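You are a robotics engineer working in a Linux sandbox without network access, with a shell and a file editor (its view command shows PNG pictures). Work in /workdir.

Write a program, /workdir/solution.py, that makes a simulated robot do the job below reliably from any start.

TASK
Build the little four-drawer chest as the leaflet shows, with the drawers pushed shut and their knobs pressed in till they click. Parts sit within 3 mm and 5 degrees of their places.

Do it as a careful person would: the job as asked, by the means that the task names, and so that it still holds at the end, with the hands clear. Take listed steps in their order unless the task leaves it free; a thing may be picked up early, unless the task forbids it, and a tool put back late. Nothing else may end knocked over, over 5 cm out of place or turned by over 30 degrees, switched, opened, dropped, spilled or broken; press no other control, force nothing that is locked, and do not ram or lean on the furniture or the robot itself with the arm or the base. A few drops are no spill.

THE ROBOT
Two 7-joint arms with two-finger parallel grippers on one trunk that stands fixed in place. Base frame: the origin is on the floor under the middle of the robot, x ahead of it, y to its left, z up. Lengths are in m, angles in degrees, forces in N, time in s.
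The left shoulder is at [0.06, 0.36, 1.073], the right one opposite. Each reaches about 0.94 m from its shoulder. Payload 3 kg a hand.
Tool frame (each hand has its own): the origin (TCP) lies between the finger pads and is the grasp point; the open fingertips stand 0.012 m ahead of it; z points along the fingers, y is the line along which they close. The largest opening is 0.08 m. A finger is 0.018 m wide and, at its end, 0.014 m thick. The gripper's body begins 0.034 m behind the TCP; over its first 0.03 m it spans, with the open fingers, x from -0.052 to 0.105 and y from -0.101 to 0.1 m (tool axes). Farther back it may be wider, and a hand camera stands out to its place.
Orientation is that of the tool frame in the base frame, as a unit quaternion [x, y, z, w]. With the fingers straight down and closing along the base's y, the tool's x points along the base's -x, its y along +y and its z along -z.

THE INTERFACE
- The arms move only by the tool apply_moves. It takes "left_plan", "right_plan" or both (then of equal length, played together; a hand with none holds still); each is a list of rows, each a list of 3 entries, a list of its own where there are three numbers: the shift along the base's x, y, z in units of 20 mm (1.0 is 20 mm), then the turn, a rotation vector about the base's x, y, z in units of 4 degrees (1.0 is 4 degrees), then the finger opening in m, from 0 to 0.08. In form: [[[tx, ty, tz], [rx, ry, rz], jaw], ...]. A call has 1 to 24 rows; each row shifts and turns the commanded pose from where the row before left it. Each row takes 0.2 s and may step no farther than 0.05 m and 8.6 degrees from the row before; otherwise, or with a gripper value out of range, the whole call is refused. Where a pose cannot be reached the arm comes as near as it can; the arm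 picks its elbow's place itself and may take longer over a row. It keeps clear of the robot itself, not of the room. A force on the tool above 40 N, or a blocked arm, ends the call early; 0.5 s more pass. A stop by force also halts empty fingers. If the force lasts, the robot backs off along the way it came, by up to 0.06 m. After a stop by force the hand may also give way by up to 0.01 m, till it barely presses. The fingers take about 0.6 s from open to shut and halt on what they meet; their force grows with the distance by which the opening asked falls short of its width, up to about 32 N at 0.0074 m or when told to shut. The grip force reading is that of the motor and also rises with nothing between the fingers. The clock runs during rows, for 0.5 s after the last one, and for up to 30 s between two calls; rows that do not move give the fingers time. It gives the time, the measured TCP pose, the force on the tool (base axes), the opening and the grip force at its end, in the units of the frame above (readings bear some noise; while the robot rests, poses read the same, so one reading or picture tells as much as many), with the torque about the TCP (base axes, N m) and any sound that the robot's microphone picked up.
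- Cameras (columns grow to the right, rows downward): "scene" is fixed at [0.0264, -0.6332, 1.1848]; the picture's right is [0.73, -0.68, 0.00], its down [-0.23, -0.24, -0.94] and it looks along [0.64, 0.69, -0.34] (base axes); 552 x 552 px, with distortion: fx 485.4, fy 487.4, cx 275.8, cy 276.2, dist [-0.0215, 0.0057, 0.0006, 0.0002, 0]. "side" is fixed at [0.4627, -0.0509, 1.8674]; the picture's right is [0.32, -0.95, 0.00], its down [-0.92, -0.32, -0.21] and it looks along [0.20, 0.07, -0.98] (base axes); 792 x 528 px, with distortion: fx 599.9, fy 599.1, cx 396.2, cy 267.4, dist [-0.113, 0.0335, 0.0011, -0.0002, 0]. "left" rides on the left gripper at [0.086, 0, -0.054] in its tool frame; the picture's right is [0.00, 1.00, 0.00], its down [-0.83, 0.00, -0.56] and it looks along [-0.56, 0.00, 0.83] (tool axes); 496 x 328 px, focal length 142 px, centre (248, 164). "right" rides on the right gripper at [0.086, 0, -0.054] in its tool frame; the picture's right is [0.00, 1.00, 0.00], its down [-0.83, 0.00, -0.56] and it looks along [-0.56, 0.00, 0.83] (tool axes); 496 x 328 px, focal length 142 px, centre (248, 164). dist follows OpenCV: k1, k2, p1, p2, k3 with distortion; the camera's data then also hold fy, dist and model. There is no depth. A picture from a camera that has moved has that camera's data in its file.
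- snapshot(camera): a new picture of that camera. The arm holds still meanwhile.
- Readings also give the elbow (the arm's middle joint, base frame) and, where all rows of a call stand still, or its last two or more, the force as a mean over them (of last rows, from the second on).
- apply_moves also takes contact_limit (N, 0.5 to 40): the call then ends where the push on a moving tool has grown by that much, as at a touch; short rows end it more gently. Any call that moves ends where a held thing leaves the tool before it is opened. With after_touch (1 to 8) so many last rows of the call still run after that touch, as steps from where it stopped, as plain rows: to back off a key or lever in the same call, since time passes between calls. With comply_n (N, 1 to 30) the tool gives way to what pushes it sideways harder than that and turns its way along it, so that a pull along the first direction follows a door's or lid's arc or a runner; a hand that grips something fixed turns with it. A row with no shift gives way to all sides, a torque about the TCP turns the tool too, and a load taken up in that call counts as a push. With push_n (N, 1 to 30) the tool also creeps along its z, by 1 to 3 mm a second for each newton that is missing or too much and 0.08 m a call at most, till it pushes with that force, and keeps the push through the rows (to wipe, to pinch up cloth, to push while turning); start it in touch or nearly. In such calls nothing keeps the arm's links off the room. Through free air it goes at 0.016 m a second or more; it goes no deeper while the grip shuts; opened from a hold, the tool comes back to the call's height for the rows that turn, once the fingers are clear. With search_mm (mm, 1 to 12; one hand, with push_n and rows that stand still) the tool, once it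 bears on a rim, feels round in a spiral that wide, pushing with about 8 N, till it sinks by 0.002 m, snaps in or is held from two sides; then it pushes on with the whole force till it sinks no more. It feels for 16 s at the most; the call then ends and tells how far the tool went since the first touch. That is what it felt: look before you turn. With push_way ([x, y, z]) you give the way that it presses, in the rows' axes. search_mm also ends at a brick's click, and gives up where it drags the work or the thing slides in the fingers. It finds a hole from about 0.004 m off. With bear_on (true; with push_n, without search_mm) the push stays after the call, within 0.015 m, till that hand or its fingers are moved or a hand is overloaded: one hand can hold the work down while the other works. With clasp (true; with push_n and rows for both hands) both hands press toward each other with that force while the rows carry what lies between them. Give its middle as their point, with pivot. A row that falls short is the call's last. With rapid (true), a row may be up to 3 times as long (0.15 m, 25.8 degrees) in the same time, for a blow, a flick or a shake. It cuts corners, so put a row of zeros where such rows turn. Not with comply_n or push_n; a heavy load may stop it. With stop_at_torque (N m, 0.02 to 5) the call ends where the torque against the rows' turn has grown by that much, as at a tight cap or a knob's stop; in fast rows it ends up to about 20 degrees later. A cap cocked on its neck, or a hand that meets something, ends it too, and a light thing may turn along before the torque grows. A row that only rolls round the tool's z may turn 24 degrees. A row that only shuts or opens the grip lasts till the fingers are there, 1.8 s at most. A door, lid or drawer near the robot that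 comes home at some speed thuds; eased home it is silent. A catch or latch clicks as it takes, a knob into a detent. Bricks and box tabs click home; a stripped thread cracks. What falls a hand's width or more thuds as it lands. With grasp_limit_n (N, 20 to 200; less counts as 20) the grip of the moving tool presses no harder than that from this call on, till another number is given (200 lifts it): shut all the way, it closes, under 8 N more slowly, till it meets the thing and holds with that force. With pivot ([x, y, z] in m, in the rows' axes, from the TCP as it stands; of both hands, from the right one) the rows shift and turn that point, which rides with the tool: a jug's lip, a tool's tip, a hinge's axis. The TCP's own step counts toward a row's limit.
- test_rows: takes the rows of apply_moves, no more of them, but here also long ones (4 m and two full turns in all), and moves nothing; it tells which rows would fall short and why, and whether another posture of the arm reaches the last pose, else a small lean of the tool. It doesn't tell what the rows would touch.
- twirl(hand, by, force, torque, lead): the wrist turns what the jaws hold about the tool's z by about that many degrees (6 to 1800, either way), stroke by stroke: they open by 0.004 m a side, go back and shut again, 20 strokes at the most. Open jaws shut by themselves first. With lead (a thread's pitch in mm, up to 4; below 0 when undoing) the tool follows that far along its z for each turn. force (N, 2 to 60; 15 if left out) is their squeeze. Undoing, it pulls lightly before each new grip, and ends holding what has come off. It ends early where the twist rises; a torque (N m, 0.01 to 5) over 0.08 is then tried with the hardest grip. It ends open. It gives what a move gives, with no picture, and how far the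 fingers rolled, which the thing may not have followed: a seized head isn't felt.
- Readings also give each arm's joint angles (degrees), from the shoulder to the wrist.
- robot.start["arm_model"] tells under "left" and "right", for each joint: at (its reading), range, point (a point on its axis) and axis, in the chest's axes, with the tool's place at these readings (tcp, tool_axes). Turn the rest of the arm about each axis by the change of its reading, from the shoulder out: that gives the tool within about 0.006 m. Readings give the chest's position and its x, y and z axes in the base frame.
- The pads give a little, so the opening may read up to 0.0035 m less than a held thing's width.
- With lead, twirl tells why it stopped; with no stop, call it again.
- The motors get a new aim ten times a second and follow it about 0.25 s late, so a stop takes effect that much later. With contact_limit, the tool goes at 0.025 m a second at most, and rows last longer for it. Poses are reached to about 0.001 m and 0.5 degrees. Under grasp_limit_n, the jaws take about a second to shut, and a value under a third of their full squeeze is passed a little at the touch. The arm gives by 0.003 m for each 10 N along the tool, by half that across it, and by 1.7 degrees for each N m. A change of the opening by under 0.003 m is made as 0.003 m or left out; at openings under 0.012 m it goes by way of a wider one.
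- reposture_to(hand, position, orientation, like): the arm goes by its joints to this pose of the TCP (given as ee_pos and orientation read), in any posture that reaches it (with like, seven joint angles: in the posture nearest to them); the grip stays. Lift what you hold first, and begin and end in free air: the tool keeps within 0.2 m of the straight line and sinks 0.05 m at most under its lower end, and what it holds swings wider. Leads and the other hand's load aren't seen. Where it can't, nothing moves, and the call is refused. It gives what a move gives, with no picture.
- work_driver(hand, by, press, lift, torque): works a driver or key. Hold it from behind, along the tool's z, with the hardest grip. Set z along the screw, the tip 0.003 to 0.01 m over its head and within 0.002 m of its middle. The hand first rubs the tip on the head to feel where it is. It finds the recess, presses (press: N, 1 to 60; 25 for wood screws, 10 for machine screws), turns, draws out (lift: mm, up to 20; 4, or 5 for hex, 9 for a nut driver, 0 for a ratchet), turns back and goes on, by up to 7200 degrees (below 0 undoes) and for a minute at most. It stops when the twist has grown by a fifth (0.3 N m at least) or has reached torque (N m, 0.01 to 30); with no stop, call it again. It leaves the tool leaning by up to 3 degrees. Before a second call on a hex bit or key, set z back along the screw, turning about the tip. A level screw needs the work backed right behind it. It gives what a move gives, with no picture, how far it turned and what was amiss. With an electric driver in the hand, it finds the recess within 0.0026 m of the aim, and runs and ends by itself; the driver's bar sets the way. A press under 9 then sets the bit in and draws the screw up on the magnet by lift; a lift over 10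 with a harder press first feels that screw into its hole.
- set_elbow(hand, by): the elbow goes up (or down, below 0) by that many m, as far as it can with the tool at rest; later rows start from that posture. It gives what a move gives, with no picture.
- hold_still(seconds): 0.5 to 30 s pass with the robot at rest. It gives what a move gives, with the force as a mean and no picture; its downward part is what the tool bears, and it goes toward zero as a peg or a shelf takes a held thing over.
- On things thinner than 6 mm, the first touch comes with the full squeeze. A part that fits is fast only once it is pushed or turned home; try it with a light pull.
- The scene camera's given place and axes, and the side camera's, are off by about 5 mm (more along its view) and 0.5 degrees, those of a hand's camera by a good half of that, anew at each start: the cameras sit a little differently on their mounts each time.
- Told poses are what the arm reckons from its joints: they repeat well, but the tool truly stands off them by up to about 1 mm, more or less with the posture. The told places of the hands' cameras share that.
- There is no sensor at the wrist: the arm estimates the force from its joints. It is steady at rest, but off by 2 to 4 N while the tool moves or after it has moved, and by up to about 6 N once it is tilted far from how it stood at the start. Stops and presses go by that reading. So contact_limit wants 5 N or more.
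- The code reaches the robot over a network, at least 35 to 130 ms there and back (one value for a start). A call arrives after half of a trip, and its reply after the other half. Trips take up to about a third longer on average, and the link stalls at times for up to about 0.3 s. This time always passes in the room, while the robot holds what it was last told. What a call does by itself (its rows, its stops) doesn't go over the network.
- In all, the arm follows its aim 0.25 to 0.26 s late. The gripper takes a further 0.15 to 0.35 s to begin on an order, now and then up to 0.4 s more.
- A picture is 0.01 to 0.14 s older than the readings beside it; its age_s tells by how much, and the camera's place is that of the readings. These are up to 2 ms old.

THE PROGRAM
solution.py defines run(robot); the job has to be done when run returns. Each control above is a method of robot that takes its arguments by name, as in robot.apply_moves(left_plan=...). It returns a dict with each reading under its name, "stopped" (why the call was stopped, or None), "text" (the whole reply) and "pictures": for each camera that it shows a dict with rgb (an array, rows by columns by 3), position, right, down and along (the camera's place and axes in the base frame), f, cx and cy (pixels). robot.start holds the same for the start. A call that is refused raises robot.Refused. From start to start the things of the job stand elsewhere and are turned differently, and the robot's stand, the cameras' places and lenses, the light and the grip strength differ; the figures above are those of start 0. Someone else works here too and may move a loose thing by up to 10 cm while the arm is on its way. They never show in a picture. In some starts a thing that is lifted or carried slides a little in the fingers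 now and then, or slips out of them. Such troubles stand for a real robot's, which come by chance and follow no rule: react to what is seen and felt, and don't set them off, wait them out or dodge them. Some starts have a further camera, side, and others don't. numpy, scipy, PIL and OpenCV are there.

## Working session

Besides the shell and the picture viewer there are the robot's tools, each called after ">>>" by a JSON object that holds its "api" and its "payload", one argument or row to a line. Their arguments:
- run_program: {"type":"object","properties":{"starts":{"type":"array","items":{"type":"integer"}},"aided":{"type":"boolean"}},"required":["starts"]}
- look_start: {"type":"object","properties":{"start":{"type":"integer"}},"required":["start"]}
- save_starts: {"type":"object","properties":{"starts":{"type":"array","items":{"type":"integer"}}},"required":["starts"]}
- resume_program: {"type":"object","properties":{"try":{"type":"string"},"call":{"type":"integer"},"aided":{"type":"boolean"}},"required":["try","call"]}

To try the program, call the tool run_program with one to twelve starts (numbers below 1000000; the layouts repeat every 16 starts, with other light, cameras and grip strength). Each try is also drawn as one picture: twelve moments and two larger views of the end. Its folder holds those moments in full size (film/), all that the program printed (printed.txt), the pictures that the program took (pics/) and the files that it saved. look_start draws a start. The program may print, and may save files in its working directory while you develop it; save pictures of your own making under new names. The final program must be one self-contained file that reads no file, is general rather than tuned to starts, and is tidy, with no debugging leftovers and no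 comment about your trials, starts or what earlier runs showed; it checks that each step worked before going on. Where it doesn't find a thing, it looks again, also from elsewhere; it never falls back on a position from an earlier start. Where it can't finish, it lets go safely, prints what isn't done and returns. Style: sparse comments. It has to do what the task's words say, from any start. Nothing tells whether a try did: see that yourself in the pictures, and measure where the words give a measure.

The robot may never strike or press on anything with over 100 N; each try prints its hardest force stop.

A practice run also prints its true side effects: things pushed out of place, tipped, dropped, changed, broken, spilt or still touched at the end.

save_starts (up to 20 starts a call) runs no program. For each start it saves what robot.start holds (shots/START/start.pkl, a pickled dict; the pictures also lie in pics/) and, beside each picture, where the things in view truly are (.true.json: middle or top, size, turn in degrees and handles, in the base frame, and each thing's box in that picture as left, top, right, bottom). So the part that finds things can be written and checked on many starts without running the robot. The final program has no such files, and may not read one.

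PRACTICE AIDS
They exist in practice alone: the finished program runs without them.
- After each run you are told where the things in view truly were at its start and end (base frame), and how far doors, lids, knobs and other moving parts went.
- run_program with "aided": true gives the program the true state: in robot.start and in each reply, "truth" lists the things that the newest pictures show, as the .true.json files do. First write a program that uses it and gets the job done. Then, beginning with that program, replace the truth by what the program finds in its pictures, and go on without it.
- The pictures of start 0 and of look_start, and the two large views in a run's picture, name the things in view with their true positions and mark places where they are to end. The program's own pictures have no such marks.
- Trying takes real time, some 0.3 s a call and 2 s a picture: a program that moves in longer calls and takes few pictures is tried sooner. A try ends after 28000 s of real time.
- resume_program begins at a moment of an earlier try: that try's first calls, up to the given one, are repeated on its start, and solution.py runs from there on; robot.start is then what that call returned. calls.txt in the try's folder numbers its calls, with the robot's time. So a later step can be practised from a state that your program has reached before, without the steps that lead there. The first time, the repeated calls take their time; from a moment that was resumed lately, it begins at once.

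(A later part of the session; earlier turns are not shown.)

```bash
cd /workdir; cat src/k_job.py
```

```text
# ---------------------------------------------------------------- the job

DRAWER_WAY = [mm(0, -128, 6), mm(0, -106, 0.75), mm(0, -40, 0.75)]
KNOB_WAY = [KNOB_SEAT @ mm(0, -45, 0), KNOB_SEAT]
HOLD_SPOTS = [(x, 42, 132) for x in (0, -30, 30)] + [(x, y, 132) for y in (42, 28, 14) for x in (-71, 71)]
DRAWER_PUSH = tool_at((0, -0.0615, 0.026), 90, FRONT_TILT, True)


def either_way(seat):
    return [seat, seat @ turn("z", 180)]


# Leaning fingertips set into a slot of the plinth, by which it can be slid and turned.
WEDGES = [Grip(on_tips(mm(x, y, 22) @ turn("z", heading) @ tool_at((-0.0045, 0, -0.004), 0, 22, flip)), jaw, 0)
          for x, y, jaw in [(0, -3.5, 0.055)] + [(x, y, jaw) for y, jaw in ((3, 0.06), (-18, 0.03), (24, 0.03))
                                                 for x in (-PITCH, PITCH)]
          for flip in (False, True) for heading in (0, 180)]
# A finger's corner hooked into an end of the middle slot: it reaches farther, but only draws the plinth along.
HOOKS = [Grip(on_tips(mm(0, y, 19) @ turn("z", heading) @ mm(5, -3.75 * side, 0) @ turn("x", 18 * side)
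                      @ tool_at((0, 0, 0), 0, tilt, flip), 0.07), 0.07, 0)
         for y, heading in ((-50.25, 90), (43.25, -90)) for tilt, flip in ((28, False), (36, True)) for side in (1, -1)]


class Job(Handler):
    def __init__(self, robot):
        super().__init__(robot)
        self.station = None

    # ---- where the chest is built

    def front_poses(self, chest):
        """Where the tool has to be for the drawers and knobs of a chest with this pose."""
        return [chest @ seat @ X @ grip.pose for seat in DRAWER_SEATS
                for way, grip in ((DRAWER_WAY, DRAWER_GRIPS[0]), (KNOB_WAY, KNOB_GRIPS[0])) for X in way]

    def holds(self, arm, chest):
        """Options for bearing on the top with shut fingers, out of the way of the hand that works at the front."""
        things = [hand_at(T, 0.06) for T in self.front_poses(chest)[8:]]
        carcass = Thing("chest", self.world.carcass, chest)
        tilts, headings, rolls = range(0, 76, 15), range(0, 360, 30), (0, 180, 90, 270)
        for tilt, spot, heading, roll in itertools.product(tilts, HOLD_SPOTS, headings, rolls):
            T = on_tips(chest @ mm(*spot) @ tool_at((0, 0, 0), heading, tilt) @ turn("z", roll))
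            poses = [raised(T, 0.05), T]
            if (in_range(arm, poses) and clear(poses[::-1], 0, things, 0.012)
                    and clear([raised(T, 0.004)], 0, [carcass])):
                yield arm, poses, None

    def worth(self, chest):
        """In how many ways, up to five, the chest could be held there; 0 if it could not be built there."""
        world, back = self.world, self.world.panels[3]
        arm, front = self.nearest_arms(world.board.pose)[0], self.front_poses(chest)
        fixed = [world.bench, world.rack, world.board]
        if any(touch(PLINTH, raised(chest, 0.008), t.shape, t.pose, 0.006) for t in fixed):
            return 0
        if not (clear(front, 0.06, fixed + world.knobs + world.drawers, 0.002) and self.postures(arm, front)):
            return 0
        backs = ([back.pose @ grip.pose, raised(chest @ S @ grip.pose, 0.12), chest @ S @ grip.pose]
                 for grip in BACK_GRIPS for S in either_way(back.seat))
        if not any(self.postures(hand, poses) for poses in backs for hand in self.arms):
            return 0
        holds = (1 for _, poses, _ in self.holds(arm.other, chest) if self.postures(arm.other, poses))
        return sum(itertools.islice(holds, 5))

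    def choose_station(self):
        best = 0
        for yaw, x, aside in itertools.product((0, 20, -20, 50, -50), (0.135, 0.115, 0.1, 0.085), (0.025, 0.012, 0)):
            y, to_rack = self.world.gap_middle(x)
            station = self.world.bench.pose @ flat(x, y + to_rack * aside, 0, yaw) @ FACING
            if best < 5 and (worth := self.worth(station)) > best:
                best, self.station = worth, station
        if not best:
            raise Trouble("no place to build the chest at")

    # ---- step 1: the plinth

    def plinth_path(self):
        world, start = self.world, self.world.chest.pose
        things = world.obstacles(world.chest, world.bench, world.leaflet, *world.dowels)
        spots = [move(world.bench.pose, (x, world.gap_middle(x)[0] + dy, 0))
                 for x in (0.16, 0.135, 0.19, 0.11, 0.22) for dy in (0, 0.008, -0.008)]
        ways = [[]] + [[frame(p, start[:3, :3]), frame(p, self.station[:3, :3])] for p in spots]
        for margin, way in itertools.product((0.012, 0.005, 0.001), ways):
            path = sampled([start, *way, self.station], 0.01, 5)
            midway = [T for T in path
                      if all(np.dot(apart(T, end), (1, 0.002)) > 2 * margin for end in (start, self.station))]
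            if not any(touch(PLINTH, T, t.shape, t.pose, margin) for T in midway for t in things):
                return path
        raise Trouble("no room to slide the plinth")

    def clear_dowels(self, path):
        """Stands dowels aside that are in the plinth's way or would be shut in; returns one that stays in its way."""
        world = self.world
        for dowel in world.dowels:
            others, walls = world.obstacles(world.chest, *world.panels), Thing("chest", world.walls, self.station)
            takes = ([backed(T, 0.06), T, raised(T, 0.11)] for T in (dowel.pose @ grip.pose for grip in DOWEL_GRIPS))
            in_way = any(touch(PLINTH, T, DOWEL, dowel.pose, 0.01) for T in path)
            if in_way or not any(clear(poses, 0.024, others) and clear(sampled(poses, 0.02, 9), 0.024, [walls], 0.005)
                                 and any(self.postures(arm, poses) for arm in self.arms) for poses in takes):
                if not self.relocate(dowel, world.free_places(dowel, [dowel.pose], path[::2])) and in_way:
                    return dowel

    def path_away(self, dowel):
        """A short slide of the plinth that gives the fingers room at a dowel."""
        start, things = self.world.chest.pose, self.world.obstacles(self.world.chest, self.world.bench)
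        ends = [shifted(start, move(turn("z", heading), (0.03, 0, 0))) for heading in range(0, 360, 30)]
        for end in sorted(ends, key=lambda T: -PLINTH.distance(move(inv(T), dowel.pose[:3, 3]))):
            path = sampled([start, end], 0.005, 5)
            if not any(touch(PLINTH, T, t.shape, t.pose, MM) for T in path[1:] for t in things):
                return path
        raise Trouble("a dowel is in the plinth's way")

    def strokes(self, path):
        """Options for sliding the plinth along the path, or along as much of it as may be."""
        legs = [(WEDGES, path[:max(2, int(share * len(path)))]) for share in (1, 0.7, 0.45, 0.25)]
        for length in (0.075, 0.035):
            leg = [frame(T[:3, 3], path[0][:3, :3]) for T in path if apart(path[0], T)[0] < length]
            way = unit(move(inv(path[0]), leg[-1][:3, 3]))
            legs.append(([hook for hook in HOOKS if np.sign(hook.pose[1, 3]) * way[1] > 0.6], leg))
        for wedge, leg in ((wedge, leg) for wedges, leg in legs for wedge in wedges):
            poses = [T @ wedge.pose for T in leg]
            before, after = [raised(poses[0], 0.06), raised(poses[0], 0.03)], [poses[-1], raised(poses[-1], 0.04)]
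            for arm in self.nearest_arms(poses[0], poses[-1]):
                things = self.obstacles(arm, self.world.chest)
                if in_range(arm, poses) and clear(before + poses[::2] + after, wedge.jaw, things, 0.004):
                    yield arm, before[1:] + poses[:-1:max(4, len(poses) // 10)] + after, (wedge, leg)

    def bring_plinth(self):
        chest = self.world.chest
        for _ in range(10):
            off, angle = apart(chest.pose, self.station)
            if off < 0.006 and angle < 3:
                self.station = chest.pose
                self.clear_dowels([chest.pose])
                return
            path = self.plinth_path()
            if dowel := self.clear_dowels(path):
                path = self.path_away(dowel)
            option = self.choose(self.strokes(path))
            if not option:
                raise Trouble("no way to slide the plinth")
            arm, _, (wedge, leg) = option
            arm.jaw = wedge.jaw
            self.travel(arm, raised(chest.pose @ wedge.pose, 0.06))
            for height in (0.02, 0.008):
                view = arm.look()
                self.sight(view, chest)
                if self.world.slot_contrast([view]) < -0.05:
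                    chest.pose = chest.pose @ turn("z", 180)
                if np.any(np.greater(apart(chest.pose, path[0]), (0.008, 6))):
                    raise Trouble("the plinth is not as it was")
                arm.go(raised(chest.pose @ wedge.pose, height), pace=0.02)
            arm.feel(-UP * 0.012)
            if arm.pose[2, 3] > (chest.pose @ wedge.pose)[2, 3] + 0.006:
                raise Trouble("the fingertips missed the plinth's slot", chest)
            arm.press(-UP, 8, 3)
            poses = [T @ wedge.pose for T in sampled([chest.pose] + leg[1:], 0.005, 3)]
            steps = [between(A, B) * [1, 1, 0, 0, 0, 1] for A, B in zip(poses, poses[1:])]
            arm.play(steps, push_n=8, push_way=[0, 0, -1])
            slid = arm.pose @ inv(wedge.pose)
            chest.pose = flat(*slid[:2, 3], self.world.level, yaw_of(slid))
            arm.shift(UP * 0.05)
            self.sight(arm.look(), chest)
        raise Trouble("the plinth does not get to its place")

    # ---- steps 2 to 6: the carcass

    def fit_from_above(self, parts, choices, depth, corner=None):
        """Fits one of the parts by the first of the choices (grip, seat) that the arms can manage."""
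        chest, loose = self.world.chest, [part for part in parts if not part.fitted]
        lean = np.eye(4) if corner is None else leaning(corner, 5, 1.5)
        ways = [(grip, [raised(S, depth + 0.018), raised(S @ lean, 0.004), S]) for grip, S in choices]
        taken = self.fetch(option for grip, way in ways for option in self.carries(loose, [grip], chest, way))
        if not taken and not upright(loose[0].pose):
            taken = self.hand_over(loose[0], ways)
        if not taken:
            raise Trouble(f"no way to fit the {parts[0].name}", min(loose, key=lambda part: part.match))
        arm, way = taken
        self.lower(arm, way[-1], depth, corner)

    def fit_panel(self, panel):
        if panel.shape is BACK:
            self.fit_from_above([panel], itertools.product(BACK_GRIPS, either_way(panel.seat)), 0.096)
        else:
            seat = self.world.chest.pose @ panel.seat
            side = np.sign(move(inv(seat), self.nearest_arms(panel.pose, seat)[0].chain.shoulder)[0])
            corner = np.array([side * 6 * MM, panel.shape.low[1], 0])
            self.fit_from_above([panel], itertools.product(PANEL_GRIPS + END_GRIPS, [panel.seat]), 0.008, corner)

    def fetch_dowel(self, seat):
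        """The camera had best look along the panel: then a dowel that misses its hole cannot pass beside it."""
        world = self.world
        loose = [dowel for dowel in world.dowels if not dowel.fitted]
        ways = [(grip, [raised(S, 0.032), raised(S, 0.009)]) for heading in (90, 60, 120, 30, 150, 0)
                for grip in DOWEL_GRIPS for S in either_way(seat @ turn("z", heading - yaw_of(grip.pose)))]
        for _ in range(3):
            taken = self.fetch(option for grip, way in ways for option in self.carries(loose, [grip], world.chest, way))
            if taken:
                return taken
            if not any(self.relocate(dowel, world.free_places(dowel, [dowel.pose])) for dowel in loose):
                break
        raise Trouble("no way to take a dowel", min(loose, key=lambda dowel: dowel.match))

    def fit_dowel(self, seat):
        chest, hole = self.world.chest, Part("hole", DOWEL_HOLE, seat)
        arm, (above, _) = self.fetch_dowel(seat)
        turned = frame(R=above[:3, :3])
        self.travel(arm, self.tool_for(arm, chest.pose @ above))
        for _ in range(3):
            self.align(arm, hole, raised(turned, 0.024))
            if self.into_hole(arm, hole.pose @ turned, 0.014):
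                return self.leave_seated(arm, seat, hole.pose, True)
            arm.shift(UP * 0.024, 0.006)
        raise Trouble("the dowel does not go into its hole", chest)

    def fit_top(self):
        top = self.world.top
        self.fit_from_above([top], itertools.product(TOP_GRIPS, either_way(top.seat)), 0.016)

    # ---- steps 7 and 8: drawers and knobs

    def steady_chest(self):
        if self.steadying:
            return self.renew_hold()
        chest = self.world.chest
        option = self.choose(self.holds(self.nearest_arms(self.world.board.pose)[1], chest.pose))
        if not option:
            raise Trouble("no way to hold the chest")
        arm, (above, T), _ = option
        arm.jaw = 0
        self.travel(arm, above)
        if self.sight(arm.look(), chest, enough=0.35) > 0.008:
            raise Trouble("the chest has been moved")
        arm.go(raised(T, 0.008), pace=0.02)
        arm.feel(-UP * 0.014)
        arm.press(-UP, 26, bear_on=True)
        self.steadying = arm

    def renew_hold(self):
        """An overload of either arm ends the push."""
        if self.steadying.force[2] < 12:
            self.steadying.press(-UP, 26, bear_on=True)

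    def fetch_from_board(self, parts, grips, ref, way):
        """Picks up a drawer or knob for the front. One that is out of the wrist's reach is first set down nearer."""
        loose, homes = [part for part in parts if not part.fitted], [part.holder.pose @ part.home for part in parts]

        def handy(part, place):
            here, part.pose = part.pose, place
            good = (apart(here, place)[0] > 0.005 and self.world.vacant(part, raised(place, 2 * MM), 0)
                    and any(self.postures(arm, poses) for arm, poses, _ in self.carries([part], grips, ref, way)))
            part.pose = here
            return good

        for _ in range(3):
            self.steady_chest()
            taken = self.fetch(self.carries(loose, grips, ref, way))
            if taken:
                return taken[0]
            self.leave_chest()
            if not any(self.relocate(part, (T for T in homes if handy(part, T))) for part in loose):
                break
        raise Trouble(f"no way to take a {parts[0].name}", min(loose, key=lambda part: part.match))

    def fit_drawer(self, seat):
        world, chest = self.world, self.world.chest
        arm = self.fetch_from_board(world.drawers, DRAWER_GRIPS, chest, [seat @ X for X in DRAWER_WAY])
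        drawer = arm.held
        self.travel(arm, self.tool_for(arm, chest.pose @ seat @ DRAWER_WAY[0]))
        for _ in range(4):
            self.renew_hold()
            self.align(arm, chest, seat @ DRAWER_WAY[1], seat @ DRAWER_WAY[0])
            inward, goal = chest.pose[:3, 1], chest.pose @ seat @ mm(0, 0, 0.75)
            if self.enter(arm, goal, inward, 0.093, 0.007):
                arm.feel(inward * (self.short(arm, goal, inward) - 0.04), 10)
            if self.short(arm, goal, inward) < 0.046:
                self.release(arm, -inward * 0.035)
                return world.attach(drawer, seat)
            arm.shift(inward * (self.short(arm, goal, inward) - 0.112), 0.006)
        raise Trouble("the drawer does not go into its opening")

    def shut(self, seat):
        """Pushes a drawer home with the shut fingertips."""
        self.steady_chest()
        arm, chest = self.steadying.other, self.world.chest
        inward, home = chest.pose[:3, 1], chest.pose @ seat @ DRAWER_PUSH
        arm.grip(0)
        if not self.choose([(arm, [shifted(home, -inward * 0.055), shifted(home, -inward * 0.003)], None)]):
            raise Trouble("no way to shut the drawer")
        self.travel(arm, shifted(home, -inward * 0.055))
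        for limit in (7, 14, 22):
            arm.feel(inward * (between(arm.pose, home)[:3] @ inward + 0.004), limit)
            stop = arm.pose
            if between(stop, home)[:3] @ inward < 1.5 * MM:
                break
        arm.shift(-inward * 0.05)
        self.sight(arm.look(), chest, 0.4)
        if between(stop, chest.pose @ seat @ DRAWER_PUSH)[:3] @ inward > 5 * MM:
            raise Trouble("the drawer is not shut")

    def fit_knob(self, drawer):
        chest = self.world.chest
        arm = self.fetch_from_board(self.world.knobs, KNOB_GRIPS, drawer, KNOB_WAY)
        knob, clicks = arm.held, arm.clicks
        self.travel(arm, self.tool_for(arm, drawer.pose @ KNOB_WAY[0]))
        for _ in range(3):
            self.renew_hold()
            self.align(arm, drawer, KNOB_SEAT @ mm(0, -38, 0))
            inward, goal = chest.pose[:3, 1], drawer.pose @ KNOB_SEAT
            for force in (12, 17, 23) if self.enter(arm, goal, inward, 0.0072, 0.0046) else ():
                if arm.clicks == clicks:
                    arm.press(inward, force, 6)
            if arm.clicks > clicks:
                self.release(arm, -inward * 0.045)
                return self.world.attach(knob, drawer.seat @ KNOB_SEAT)
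            arm.shift(inward * (self.short(arm, goal, inward) - 0.05), 0.008)
        raise Trouble("the knob does not click in")

    # ---- the whole

    def attempt(self, step, *arguments):
        """Does a step, and again after a trouble, unless its part has been fitted by then."""
        lost, troubles, fitted = [], [], self.world.fitted
        while True:
            try:
                self.recover(lost)
                if fitted == self.world.fitted:
                    step(*arguments)
                return
            except Trouble as trouble:
                print("trouble:", trouble)
                troubles.append(str(trouble))
                if len(troubles) > 9 or troubles.count(troubles[-1]) > 3:
                    raise
                if trouble.missing and trouble.missing not in lost:
                    lost.append(trouble.missing)

    def recover(self, lost):
        for arm in self.arms:
            self.let_go(arm)
        while lost:
            self.leave_chest()
            self.search(lost[-1])
            lost.pop()

    def build(self):
        world = self.world
        self.attempt(self.find_bench)
        self.attempt(self.survey)
        self.choose_station()
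        self.attempt(self.bring_plinth)
        for panel in world.panels:
            self.attempt(self.fit_panel, panel)
        for seat in DOWEL_SEATS:
            self.attempt(self.fit_dowel, seat)
        self.attempt(self.fit_top)
        for seat in DRAWER_SEATS:
            self.attempt(self.fit_drawer, seat)
            self.attempt(self.shut, seat)
        for drawer in sorted(world.drawers, key=lambda drawer: drawer.seat[2, 3]):
            self.attempt(self.fit_knob, drawer)

    def withdraw(self):
        """Lets go of everything and takes the hands clear."""
        for step, arm in itertools.product((self.let_go, self.retire), self.arms):
            try:
                self.leave_chest()
                step(arm)
            except Trouble as trouble:
                print("trouble:", trouble)


def run(robot):
    job = Job(robot)
    try:
        job.build()
    except Trouble as trouble:
        print("Not finished:", trouble, "- not fitted:", ", ".join(p.name for p in job.world.parts[1:] if not p.fitted))
    job.withdraw()
```

```bash
cd /workdir; cat src/a_base.py src/c_parts.py src/f_arm.py src/i_seer.py
```

```text
"""Builds the four-drawer chest. Parts are found by fitting their edges to the hand cameras' pictures."""
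import copy
import functools
import itertools
import re
from collections import namedtuple

import cv2
import numpy as np
from scipy import fft, linalg, ndimage
from scipy.spatial import cKDTree
from scipy.spatial.transform import Rotation

MM = 0.001
UP = np.array([0.0, 0.0, 1.0])
HANDS = ("left", "right")


# ---------------------------------------------------------------- frames

def frame(p=(0, 0, 0), R=None):
    T = np.eye(4)
    T[:3, 3] = p
    if R is not None:
        T[:3, :3] = R
    return T


def mm(x, y, z):
    return frame(np.array([x, y, z]) * MM)


def turn(axis, degrees):
    return frame(R=Rotation.from_euler(axis, degrees, degrees=True).as_matrix())


def inv(T):
    return frame(-T[:3, :3].T @ T[:3, 3], T[:3, :3].T)


def move(T, points):
    return np.asarray(points) @ T[:3, :3].T + T[:3, 3]


def shifted(T, d):
    return frame(d) @ T


def nudged(T, step):
    """T shifted by step[:3] and turned about its own origin by step[3:], in its parent's axes."""
    return frame(T[:3, 3] + step[:3], Rotation.from_rotvec(step[3:]).as_matrix() @ T[:3, :3])


def between(A, B):
    return np.r_[B[:3, 3] - A[:3, 3], Rotation.from_matrix(B[:3, :3] @ A[:3, :3].T).as_rotvec()]


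def apart(A, B):
    d = between(A, B)
    return np.linalg.norm(d[:3]), np.degrees(np.linalg.norm(d[3:]))


def yaw_of(T):
    return np.degrees(np.arctan2(T[1, 0], T[0, 0]))


def upright(T):
    return T[2, 2] > 0.997


def flat(x, y, z, yaw):
    return frame((x, y, z)) @ turn("z", yaw)


def unit(v):
    return v / np.maximum(np.linalg.norm(v, axis=-1, keepdims=True), 1e-12)


# Parts in their own axes: x to the right as seen from the chest's front, y to the back, z up from the foot.
PITCH = 67.3
SLOT_WALLS = [(6.25, PITCH - 6.25, -50.25, 56.25, 14, 22), (PITCH + 6.25, 92, -50.25, 56.25, 14, 22)]
PLINTH = Shape([(-92, 92, -72, 72, 0, 14), (-92, 92, -72, -50.25, 14, 22), (-92, 92, 56.25, 72, 14, 22),
                (-6.25, 6.25, 43.25, 56.25, 14, 22)] + SLOT_WALLS + mirrored(SLOT_WALLS))
SIDE_BOXES = [(-6, 6, -53, 41, 0, 104), (-6, 1, 41, 47.6, 0, 104), (-6, 6, 47.6, 53, 0, 104), (6, 12, -50, 40, 54, 59)]
LEFT_SIDE = Shape(SIDE_BOXES, holes=[(2, (0, -3, 104), 4.25)])
RIGHT_SIDE = Shape(mirrored(SIDE_BOXES), holes=[(2, (0, -3, 104), 4.25)])
MIDDLE = Shape([(-6, 6, -46.5, 46.5, 0, 104), (-12, 12, -43.5, 46.5, 54, 59)])
BACK = Shape([(-65.5, 65.5, -3, 3, 0, 95.5)])
DOWEL = Shape(rods=[(2, (0, 0, 15), 4, 13.9), (2, (0, 0, 15), 2.9, 15)])
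DOWEL_HOLE = Shape(holes=[(2, (0, 0, 14.1), 4.25)], wires=[((x, -35, 14.1), (x, 35, 14.1)) for x in (-6, 6)])
TOP = Shape([(-86, 86, -60, 60, 0, 14)], rods=[(0, (0, 0, 31), 7, 39)],
            holes=[(2, (-PITCH, 0, 14), 4.25), (2, (PITCH, 0, 14), 4.25)])
DRAWER_WALL = [(22.5, 27, -37.5, 46.5, 0, 43.5)]
DRAWER = Shape([(-27, 27, -46.5, -37.5, 0, 43.5), (-22.5, 22.5, 42, 46.5, 0, 40.5), (-22.5, 22.5, -37.5, 42, 0, 4)]
               + DRAWER_WALL + mirrored(DRAWER_WALL), holes=[(1, (0, -46.5, 22), 3)])
KNOB = Shape(rods=[(1, (0, -6.7, 0), 9, 6), (1, (0, 2.3, 0), 5, 3), (1, (0, 9, 0), 3, 3.7)])
KNOB_CORE = np.mgrid[-5:6:2.5, -11:3:2.5, 0:1].reshape(3, -1).T * MM

RAILS = [(x + a, x + b, -123, -44, 9, 21) for x in (-99, -34, 31.5) for a, b in ((-12, -6.5), (6.5, 12))]
RACK = Shape([(-144, 145, -155, 155, 0, 9), (94, 130, 30, 130, 9, 21), (98, 103, -115, -25, 9, 35.5),
              (109.6, 114.6, -115, -25, 9, 35.5)] + RAILS, step=4)
BOARD = Shape([(-138, 138, -123.5, 123.5, 0, 9)], step=4)
BENCH = Shape([(-25, 600, -650, 650, -40, 0)], step=8)
COLUMNS = (-109.5, -36.5, 36.5, 109.5)

# ---------------------------------------------------------------- arms

OPEN = 0.08
DOWN = np.diag([-1.0, 1.0, -1.0, 1.0])
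NICHE = (-0.59, 0.51)  # the bench's y at which an arm's joints meet the walls


class Trouble(Exception):
    """A step went wrong; missing is the part that has to be looked for again, if any."""

    def __init__(self, message, missing=None):
        super().__init__(message)
        self.missing = missing


def tool_at(p, heading, tilt=0, flip=False):
    """Fingers down, leaning by tilt toward heading; the camera is behind them, or ahead if flipped."""
    return frame(p) @ turn("z", heading) @ turn("y", -tilt) @ turn("z", 180 * flip) @ DOWN


def raised(T, dz):
    return shifted(T, UP * dz)


def at_height(T, z):
    return raised(T, z - T[2, 3])


def sampled(poses, length, degrees):
    """The poses with more of them in between, at most so far apart."""
    dense = [poses[0]]
    for A, B in zip(poses, poses[1:]):
        off, angle = apart(A, B)
        count, d = int(np.ceil(max(off / length, angle / degrees))), between(A, B)
        dense += [nudged(A, d * (i + 1) / count) for i in range(count)]
    return dense


class Arm:
    def __init__(self, robot, hand, state, bench):
        self.robot, self.hand, self.state, self.bench = robot, hand, state, bench
        chest = frame(state["chest position"], np.array(state["chest axes"]).T)
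        self.chain = Chain(state["arm_model"][hand], chest)
        self.eye = Eye(hand)
        self.jaw = OPEN
        self.other = self.held = self.grip_used = None
        self.clicks = 0
        self.aim = self.pose

    def reading(self, name):
        return np.array(self.state[f"{self.hand}_{name}"])

    @property
    def pose(self):
        return frame(self.reading("ee_pos"), Rotation.from_quat(self.reading("orientation")).as_matrix())

    @property
    def force(self):
        return self.reading("wrist_force")

    @property
    def width(self):
        return float(self.reading("gripper_width"))

    @property
    def joints(self):
        return np.radians(self.reading("joint angles"))

    def call(self, control, **arguments):
        try:
            reply = getattr(self.robot, control)(**arguments)
        except self.robot.Refused as refusal:
            self.aim = self.pose
            raise Trouble(f"the robot refused a move: {refusal}")
        self.state.update(reply)
        off, angle = apart(self.aim, self.pose)
        if reply["stopped"] or "push_n" in arguments or off > 1.3 * MM or angle > 0.7:
            self.aim = self.pose
        self.clicks += bool(re.search("heard:.*(snap|click)", reply["text"]))
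        if self.held and ("left the tool" in (reply["stopped"] or "") or self.width < 2 * MM):
            part, self.held = self.held, None
            part.pose, part.hand = self.pose @ part.pose, None
            raise Trouble(f"the {part.name} slipped out of the fingers", part)
        return reply

    def row(self, step):
        return [[float(v) / 0.02 for v in step[:3]], [float(v) / 4 for v in np.degrees(step[3:])], float(self.jaw)]

    def leeway(self, q):
        """For postures (n, 7): how far the arm is from the walls."""
        y = move(inv(self.bench.pose), self.chain.forward(q)[2][:, 2:])[..., 1]
        return np.minimum(y - NICHE[0], NICHE[1] - y).min(1)

    def safe_rows(self, steps):
        """How many of the steps can be played without the elbow drifting to a wall."""
        q, T, doubt = self.joints[None], self.aim, 0
        for count, step in enumerate(steps):
            if step.any():
                T, before = nudged(T, step), self.leeway(q)[0]
                q = self.chain.solve(T, q, 3)[0]
                drift = 0.1 if self.chain.margin(q)[0] > 12 else 0.6
                doubt += drift * np.linalg.norm(step * (1, 1, 1, 0.25, 0.25, 0.25))
                if self.leeway(q)[0] < min(doubt, before - 0.5 * MM):
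                    return count
        return len(steps)

    def play(self, steps, **options):
        steps, start = steps or [np.zeros(6)], self.aim
        while steps:
            count = self.safe_rows(steps[:24])
            if count < min(3, len(steps)):
                self.call("set_elbow", hand=self.hand, by=0.25)
                count = self.safe_rows(steps[:24])
            if not count:
                raise Trouble(f"the {self.hand} elbow is too near the wall")
            rows, steps = steps[:count], steps[count:]
            self.aim = functools.reduce(nudged, rows, self.aim)
            reply = self.call("apply_moves", **{self.hand + "_plan": [self.row(step) for step in rows]}, **options)
            if reply["stopped"]:
                break
        if apart(start, self.aim)[0] > 0.03:
            self.aim = nudged(self.aim, between(self.aim, self.pose) / 2)
        return reply

    def steps(self, poses, pace):
        """Eased steps through the poses, each at most pace long."""
        steps, here = [], self.aim
        for T in poses:
            d, here = between(here, T), T
            size = max(np.linalg.norm(d[:3]) / pace, np.degrees(np.linalg.norm(d[3:])) / 8)
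            if size < 1e-3 and len(poses) > 1:
                continue
            share = np.ones(max(1, int(np.ceil(size))))
            if len(share) > 1:
                share = np.r_[0.35, share[1:], 0.65, 0.25]
            steps += [d * s for s in share / share.sum()] + [np.zeros(6)] * int(size > 1)
        return steps

    def go(self, *poses, pace=0.04, jaw=None, **options):
        if jaw is not None:
            self.jaw = jaw
        for way in (poses, poses[-1:]):
            reply = self.play(self.steps(way, pace), **options)
            off, angle = apart(self.pose, poses[-1])
            if reply["stopped"] or off > 0.01 or off < 1.3 * MM and angle < 0.7:
                break
        return reply

    def shift(self, d, pace=0.015, **options):
        rows = max(1, int(np.ceil(np.linalg.norm(d) / pace)))
        return self.play([np.r_[d / rows, 0, 0, 0]] * rows, **options)

    def feel(self, d, limit=6):
        """Moves by d unless the hand touches something first; tells whether it did."""
        return bool(self.shift(d, 0.005, contact_limit=limit)["stopped"])

    def press(self, way, force, rows=4, **options):
        self.rest(rows, push_n=force, push_way=[float(v) for v in way], **options)

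    def rest(self, rows=2, **options):
        return self.play([np.zeros(6)] * rows, **options)

    def grip(self, jaw, **options):
        self.jaw = jaw
        self.rest(1, **options)
        return self.width

    def look(self):
        picture = self.robot.snapshot(camera=self.hand)["pictures"][self.hand]
        return View(picture, self.eye, self.width, self.other.pose)

    def raise_elbow(self):
        """Brings the elbow back up if it has drifted to one side."""
        if self.chain.swing(self.chain.forward(self.joints[None])[2])[0] > 0.09:
            self.call("set_elbow", hand=self.hand, by=0.25)

    def can_follow(self, *poses):
        chain = (self.aim,) + poses
        rows = [self.row(between(A, B)) for A, B in zip(chain, poses)]
        try:
            return "fall short" not in self.robot.test_rows(**{self.hand + "_plan": rows})["text"]
        except self.robot.Refused:
            return False

    def reposture(self, T, like):
        return self.call("reposture_to", hand=self.hand, position=T[:3, 3].tolist(),
                         orientation=Rotation.from_matrix(T[:3, :3]).as_quat().tolist(), like=np.degrees(like).tolist())


def make_arms(robot, bench):
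    state = dict(robot.start)
    left, right = (Arm(robot, hand, state, bench) for hand in HANDS)
    left.other, right.other = right, left
    return left, right



# ---------------------------------------------------------------- looking

# Places of the hand over the bench: x, y, z, heading, tilt.
SURVEY = [(0.14, 0.27, 0.21, 0, 0), (0.17, 0.20, 0.21, -70, 0), (0.17, 0.30, 0.21, 70, 0), (0.22, 0.25, 0.21, 0, 20),
          (0.13, 0.03, 0.21, 0, 0), (0.20, 0.00, 0.19, -50, 15), (0.20, -0.02, 0.19, 50, 15),
          (0.17, -0.20, 0.17, 0, 0), (0.20, -0.19, 0.17, 70, 0), (0.23, -0.30, 0.17, 0, 15),
          (0.20, -0.34, 0.17, -70, 0)]
STANDING = sigmas(1.5, 1.5, 0.5, 0, 0, 1.5)


class Seer(Mover):
    def __init__(self, robot):
        super().__init__(robot)
        pictures = robot.start["pictures"]
        self.first_views = [View(pictures[arm.hand], arm.eye, arm.width, arm.other.pose) for arm in self.arms]

    def views_from(self, places):
        views = []
        for x, y, z, heading, tilt in places:
            poses = [self.world.bench.pose @ tool_at((x, y, z + dz), heading, tilt) for dz in (0, 0.05, 0.1)]
            option = self.choose((arm, [T], None) for T in poses for arm in self.nearest_arms(T)
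                                 if arm is not self.steadying and not arm.held
                                 and clear([T], OPEN, self.obstacles(arm), 0.015))
            if option:
                arm, (T,), _ = option
                self.try_travel(arm, T, OPEN)
                views.append(arm.look())
        return views

    def calibrate(self, views):
        for arm in self.arms:
            calibrate_on_fingers(arm.eye, self.first_views + views)

    def find_bench(self):
        views, level = list(self.first_views), min(arm.chain.shoulder[2] for arm in self.arms) - 0.29
        self.calibrate([])
        for bearing in (0, -45, 45):
            mat = find_mat(views, level)
            self.world.bench.pose = turn("z", bearing) @ frame((0.5, 0, level)) if mat is None else mat
            views += self.views_from([(0, -0.1, 0.25, 0, 0), (0.13, 0.1, 0.25, 0, 0)])
            mat = find_mat(views, level)
            if mat is not None:
                self.world.bench.pose = find_mat(views, bench_height(views, mat))
                return
        raise Trouble("the work mat was not found")

    def survey(self):
        world, views = self.world, []
        for offset in ((0, 0, 0, 0, 0), (-0.04, 0.05, 0.02, 0, 0), (0, -0.06, 0, -20, 0)):
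            views += self.views_from(np.add(SURVEY, offset))
            self.calibrate(views)
            if world.find_fixtures(views):
                break
        else:
            raise Trouble("rack and board were not found")
        for part in world.take_stock(views, [arm.eye for arm in self.arms]):
            self.search(part)

    def views_round(self, part, headings):
        x, y, _ = move(inv(self.world.bench.pose) @ part.pose, part.shape.middle)
        return self.views_from([(np.clip(x, 0.05, 0.22), y, 0.16, heading, 10) for heading in headings])

    def search(self, part):
        """Looks for a part round the place where it was last known, then all over the bench."""
        last = part.pose
        views = [] if last is None else self.views_round(part, (-60, 0, 60))
        for places in ([], SURVEY, np.add(SURVEY, (-0.03, 0.06, -0.04, 20, 0)))[not views:]:
            views += self.views_from(places)
            found = self.world.find(views, part)
            if found and not upright(part.pose):
                views += self.views_round(part, (80, 25, -25, -80))
                part.pose = last
                found = self.world.find(views, part)
            if found:
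                return self.world.follow_chest()
            part.pose = last
        raise Trouble(f"the {part.name} was not found")

    def sight(self, view, thing, enough=GOOD, earlier=()):
        """Refines the pose of a thing that stands on something; returns by how much it was off."""
        before, spin = thing.pose, 0 if thing.shape in (DOWEL, KNOB) else 0.03 / thing.shape.radius
        sizes = [7] if thing.shape is DOWEL else [7, 25]
        spreads = [sigmas(size, size, 0, 0, 0, min(size * spin, 17)) for size in sizes]
        if refine([view, *earlier], thing, STANDING, spreads, self.world.scene) < enough:
            thing.pose = before
            raise Trouble(f"the {thing.name} is not where it was", thing)
        if thing.shape is DOWEL:
            thing.pose = before
        self.world.follow_chest()
        return np.linalg.norm(thing.pose[:3, 3] - before[:3, 3])

    def side_views(self, arm, part):
        """A view of the part under the hand with the wrist rolled aside, if there is room for that."""
        here, things, middle = arm.aim, self.obstacles(arm), move(part.pose, [part.shape.middle])
        for height, angle in itertools.product((0, 0.03), (80, -80, 45, -45)):
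            way = [raised(here, height), raised(here, height) @ turn("z", angle)]
            camera = move(way[1], arm.eye.pose[:3, 3])
            hidden = any(t.shape.hides(move(inv(t.pose), camera), move(inv(t.pose), middle))[0]
                         for t in things if t is not part)
            if not hidden and clear(sampled(way, 0.015, 9), arm.jaw, things, 0.005) and arm.can_follow(*way):
                arm.go(*way)
                view = arm.look()
                arm.go(way[0], here)
                return [view]
        return []

    def sight_dowel(self, arm, dowel, here):
        """One view hardly tells how far away a dowel stands: the hand comes down to here for more."""
        views, before = [arm.look()], dowel.pose
        arm.go(here, pace=0.02)
        views += [arm.look(), *self.side_views(arm, dowel)]
        if refine(views, dowel, sigmas(2, 2, 2, 0, 0, 0), [sigmas(5, 5, 2, 0, 0, 0)], self.world.scene) < GOOD:
            dowel.pose = before
            raise Trouble("the dowel is not where it was", dowel)
        dowel.pose = frame((*dowel.pose[:2, 3], before[2, 3]), before[:3, :3])

    def sight_held(self, view, part):
        """Measures how the part lies between the fingers, where it may have slid or swung."""
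        near = hinged(sigmas(1.2, 0.3, 1.2, 0.3, 0.8, 0.3), part.gripped)
        wide = [hinged(sigmas(x, 0, z, 0, swing, 0), part.gripped) for x, z, swing in ((2, 2, 7), (9, 9, 2))]
        if part.shape is DOWEL:  # dowel and knob are too small for the picture to tell how far away they are
            near, wide = sigmas(0.3, 0.7, 0.2, 0, 0, 0), []
        elif part.shape is KNOB:
            near, *wide = (sigmas(x, y, 0, 0, 0, 0, part.pose[:3, :3]) for x, y in ((0.3, 1), (0, 6)))
        part.pose = part.gripped
        if refine([view], part, near, wide, self.world.scene) < 0.4:
            part.pose = part.gripped
        elif apart(part.pose, part.gripped)[0] > 2.5 * MM:
            part.gripped = part.pose
```

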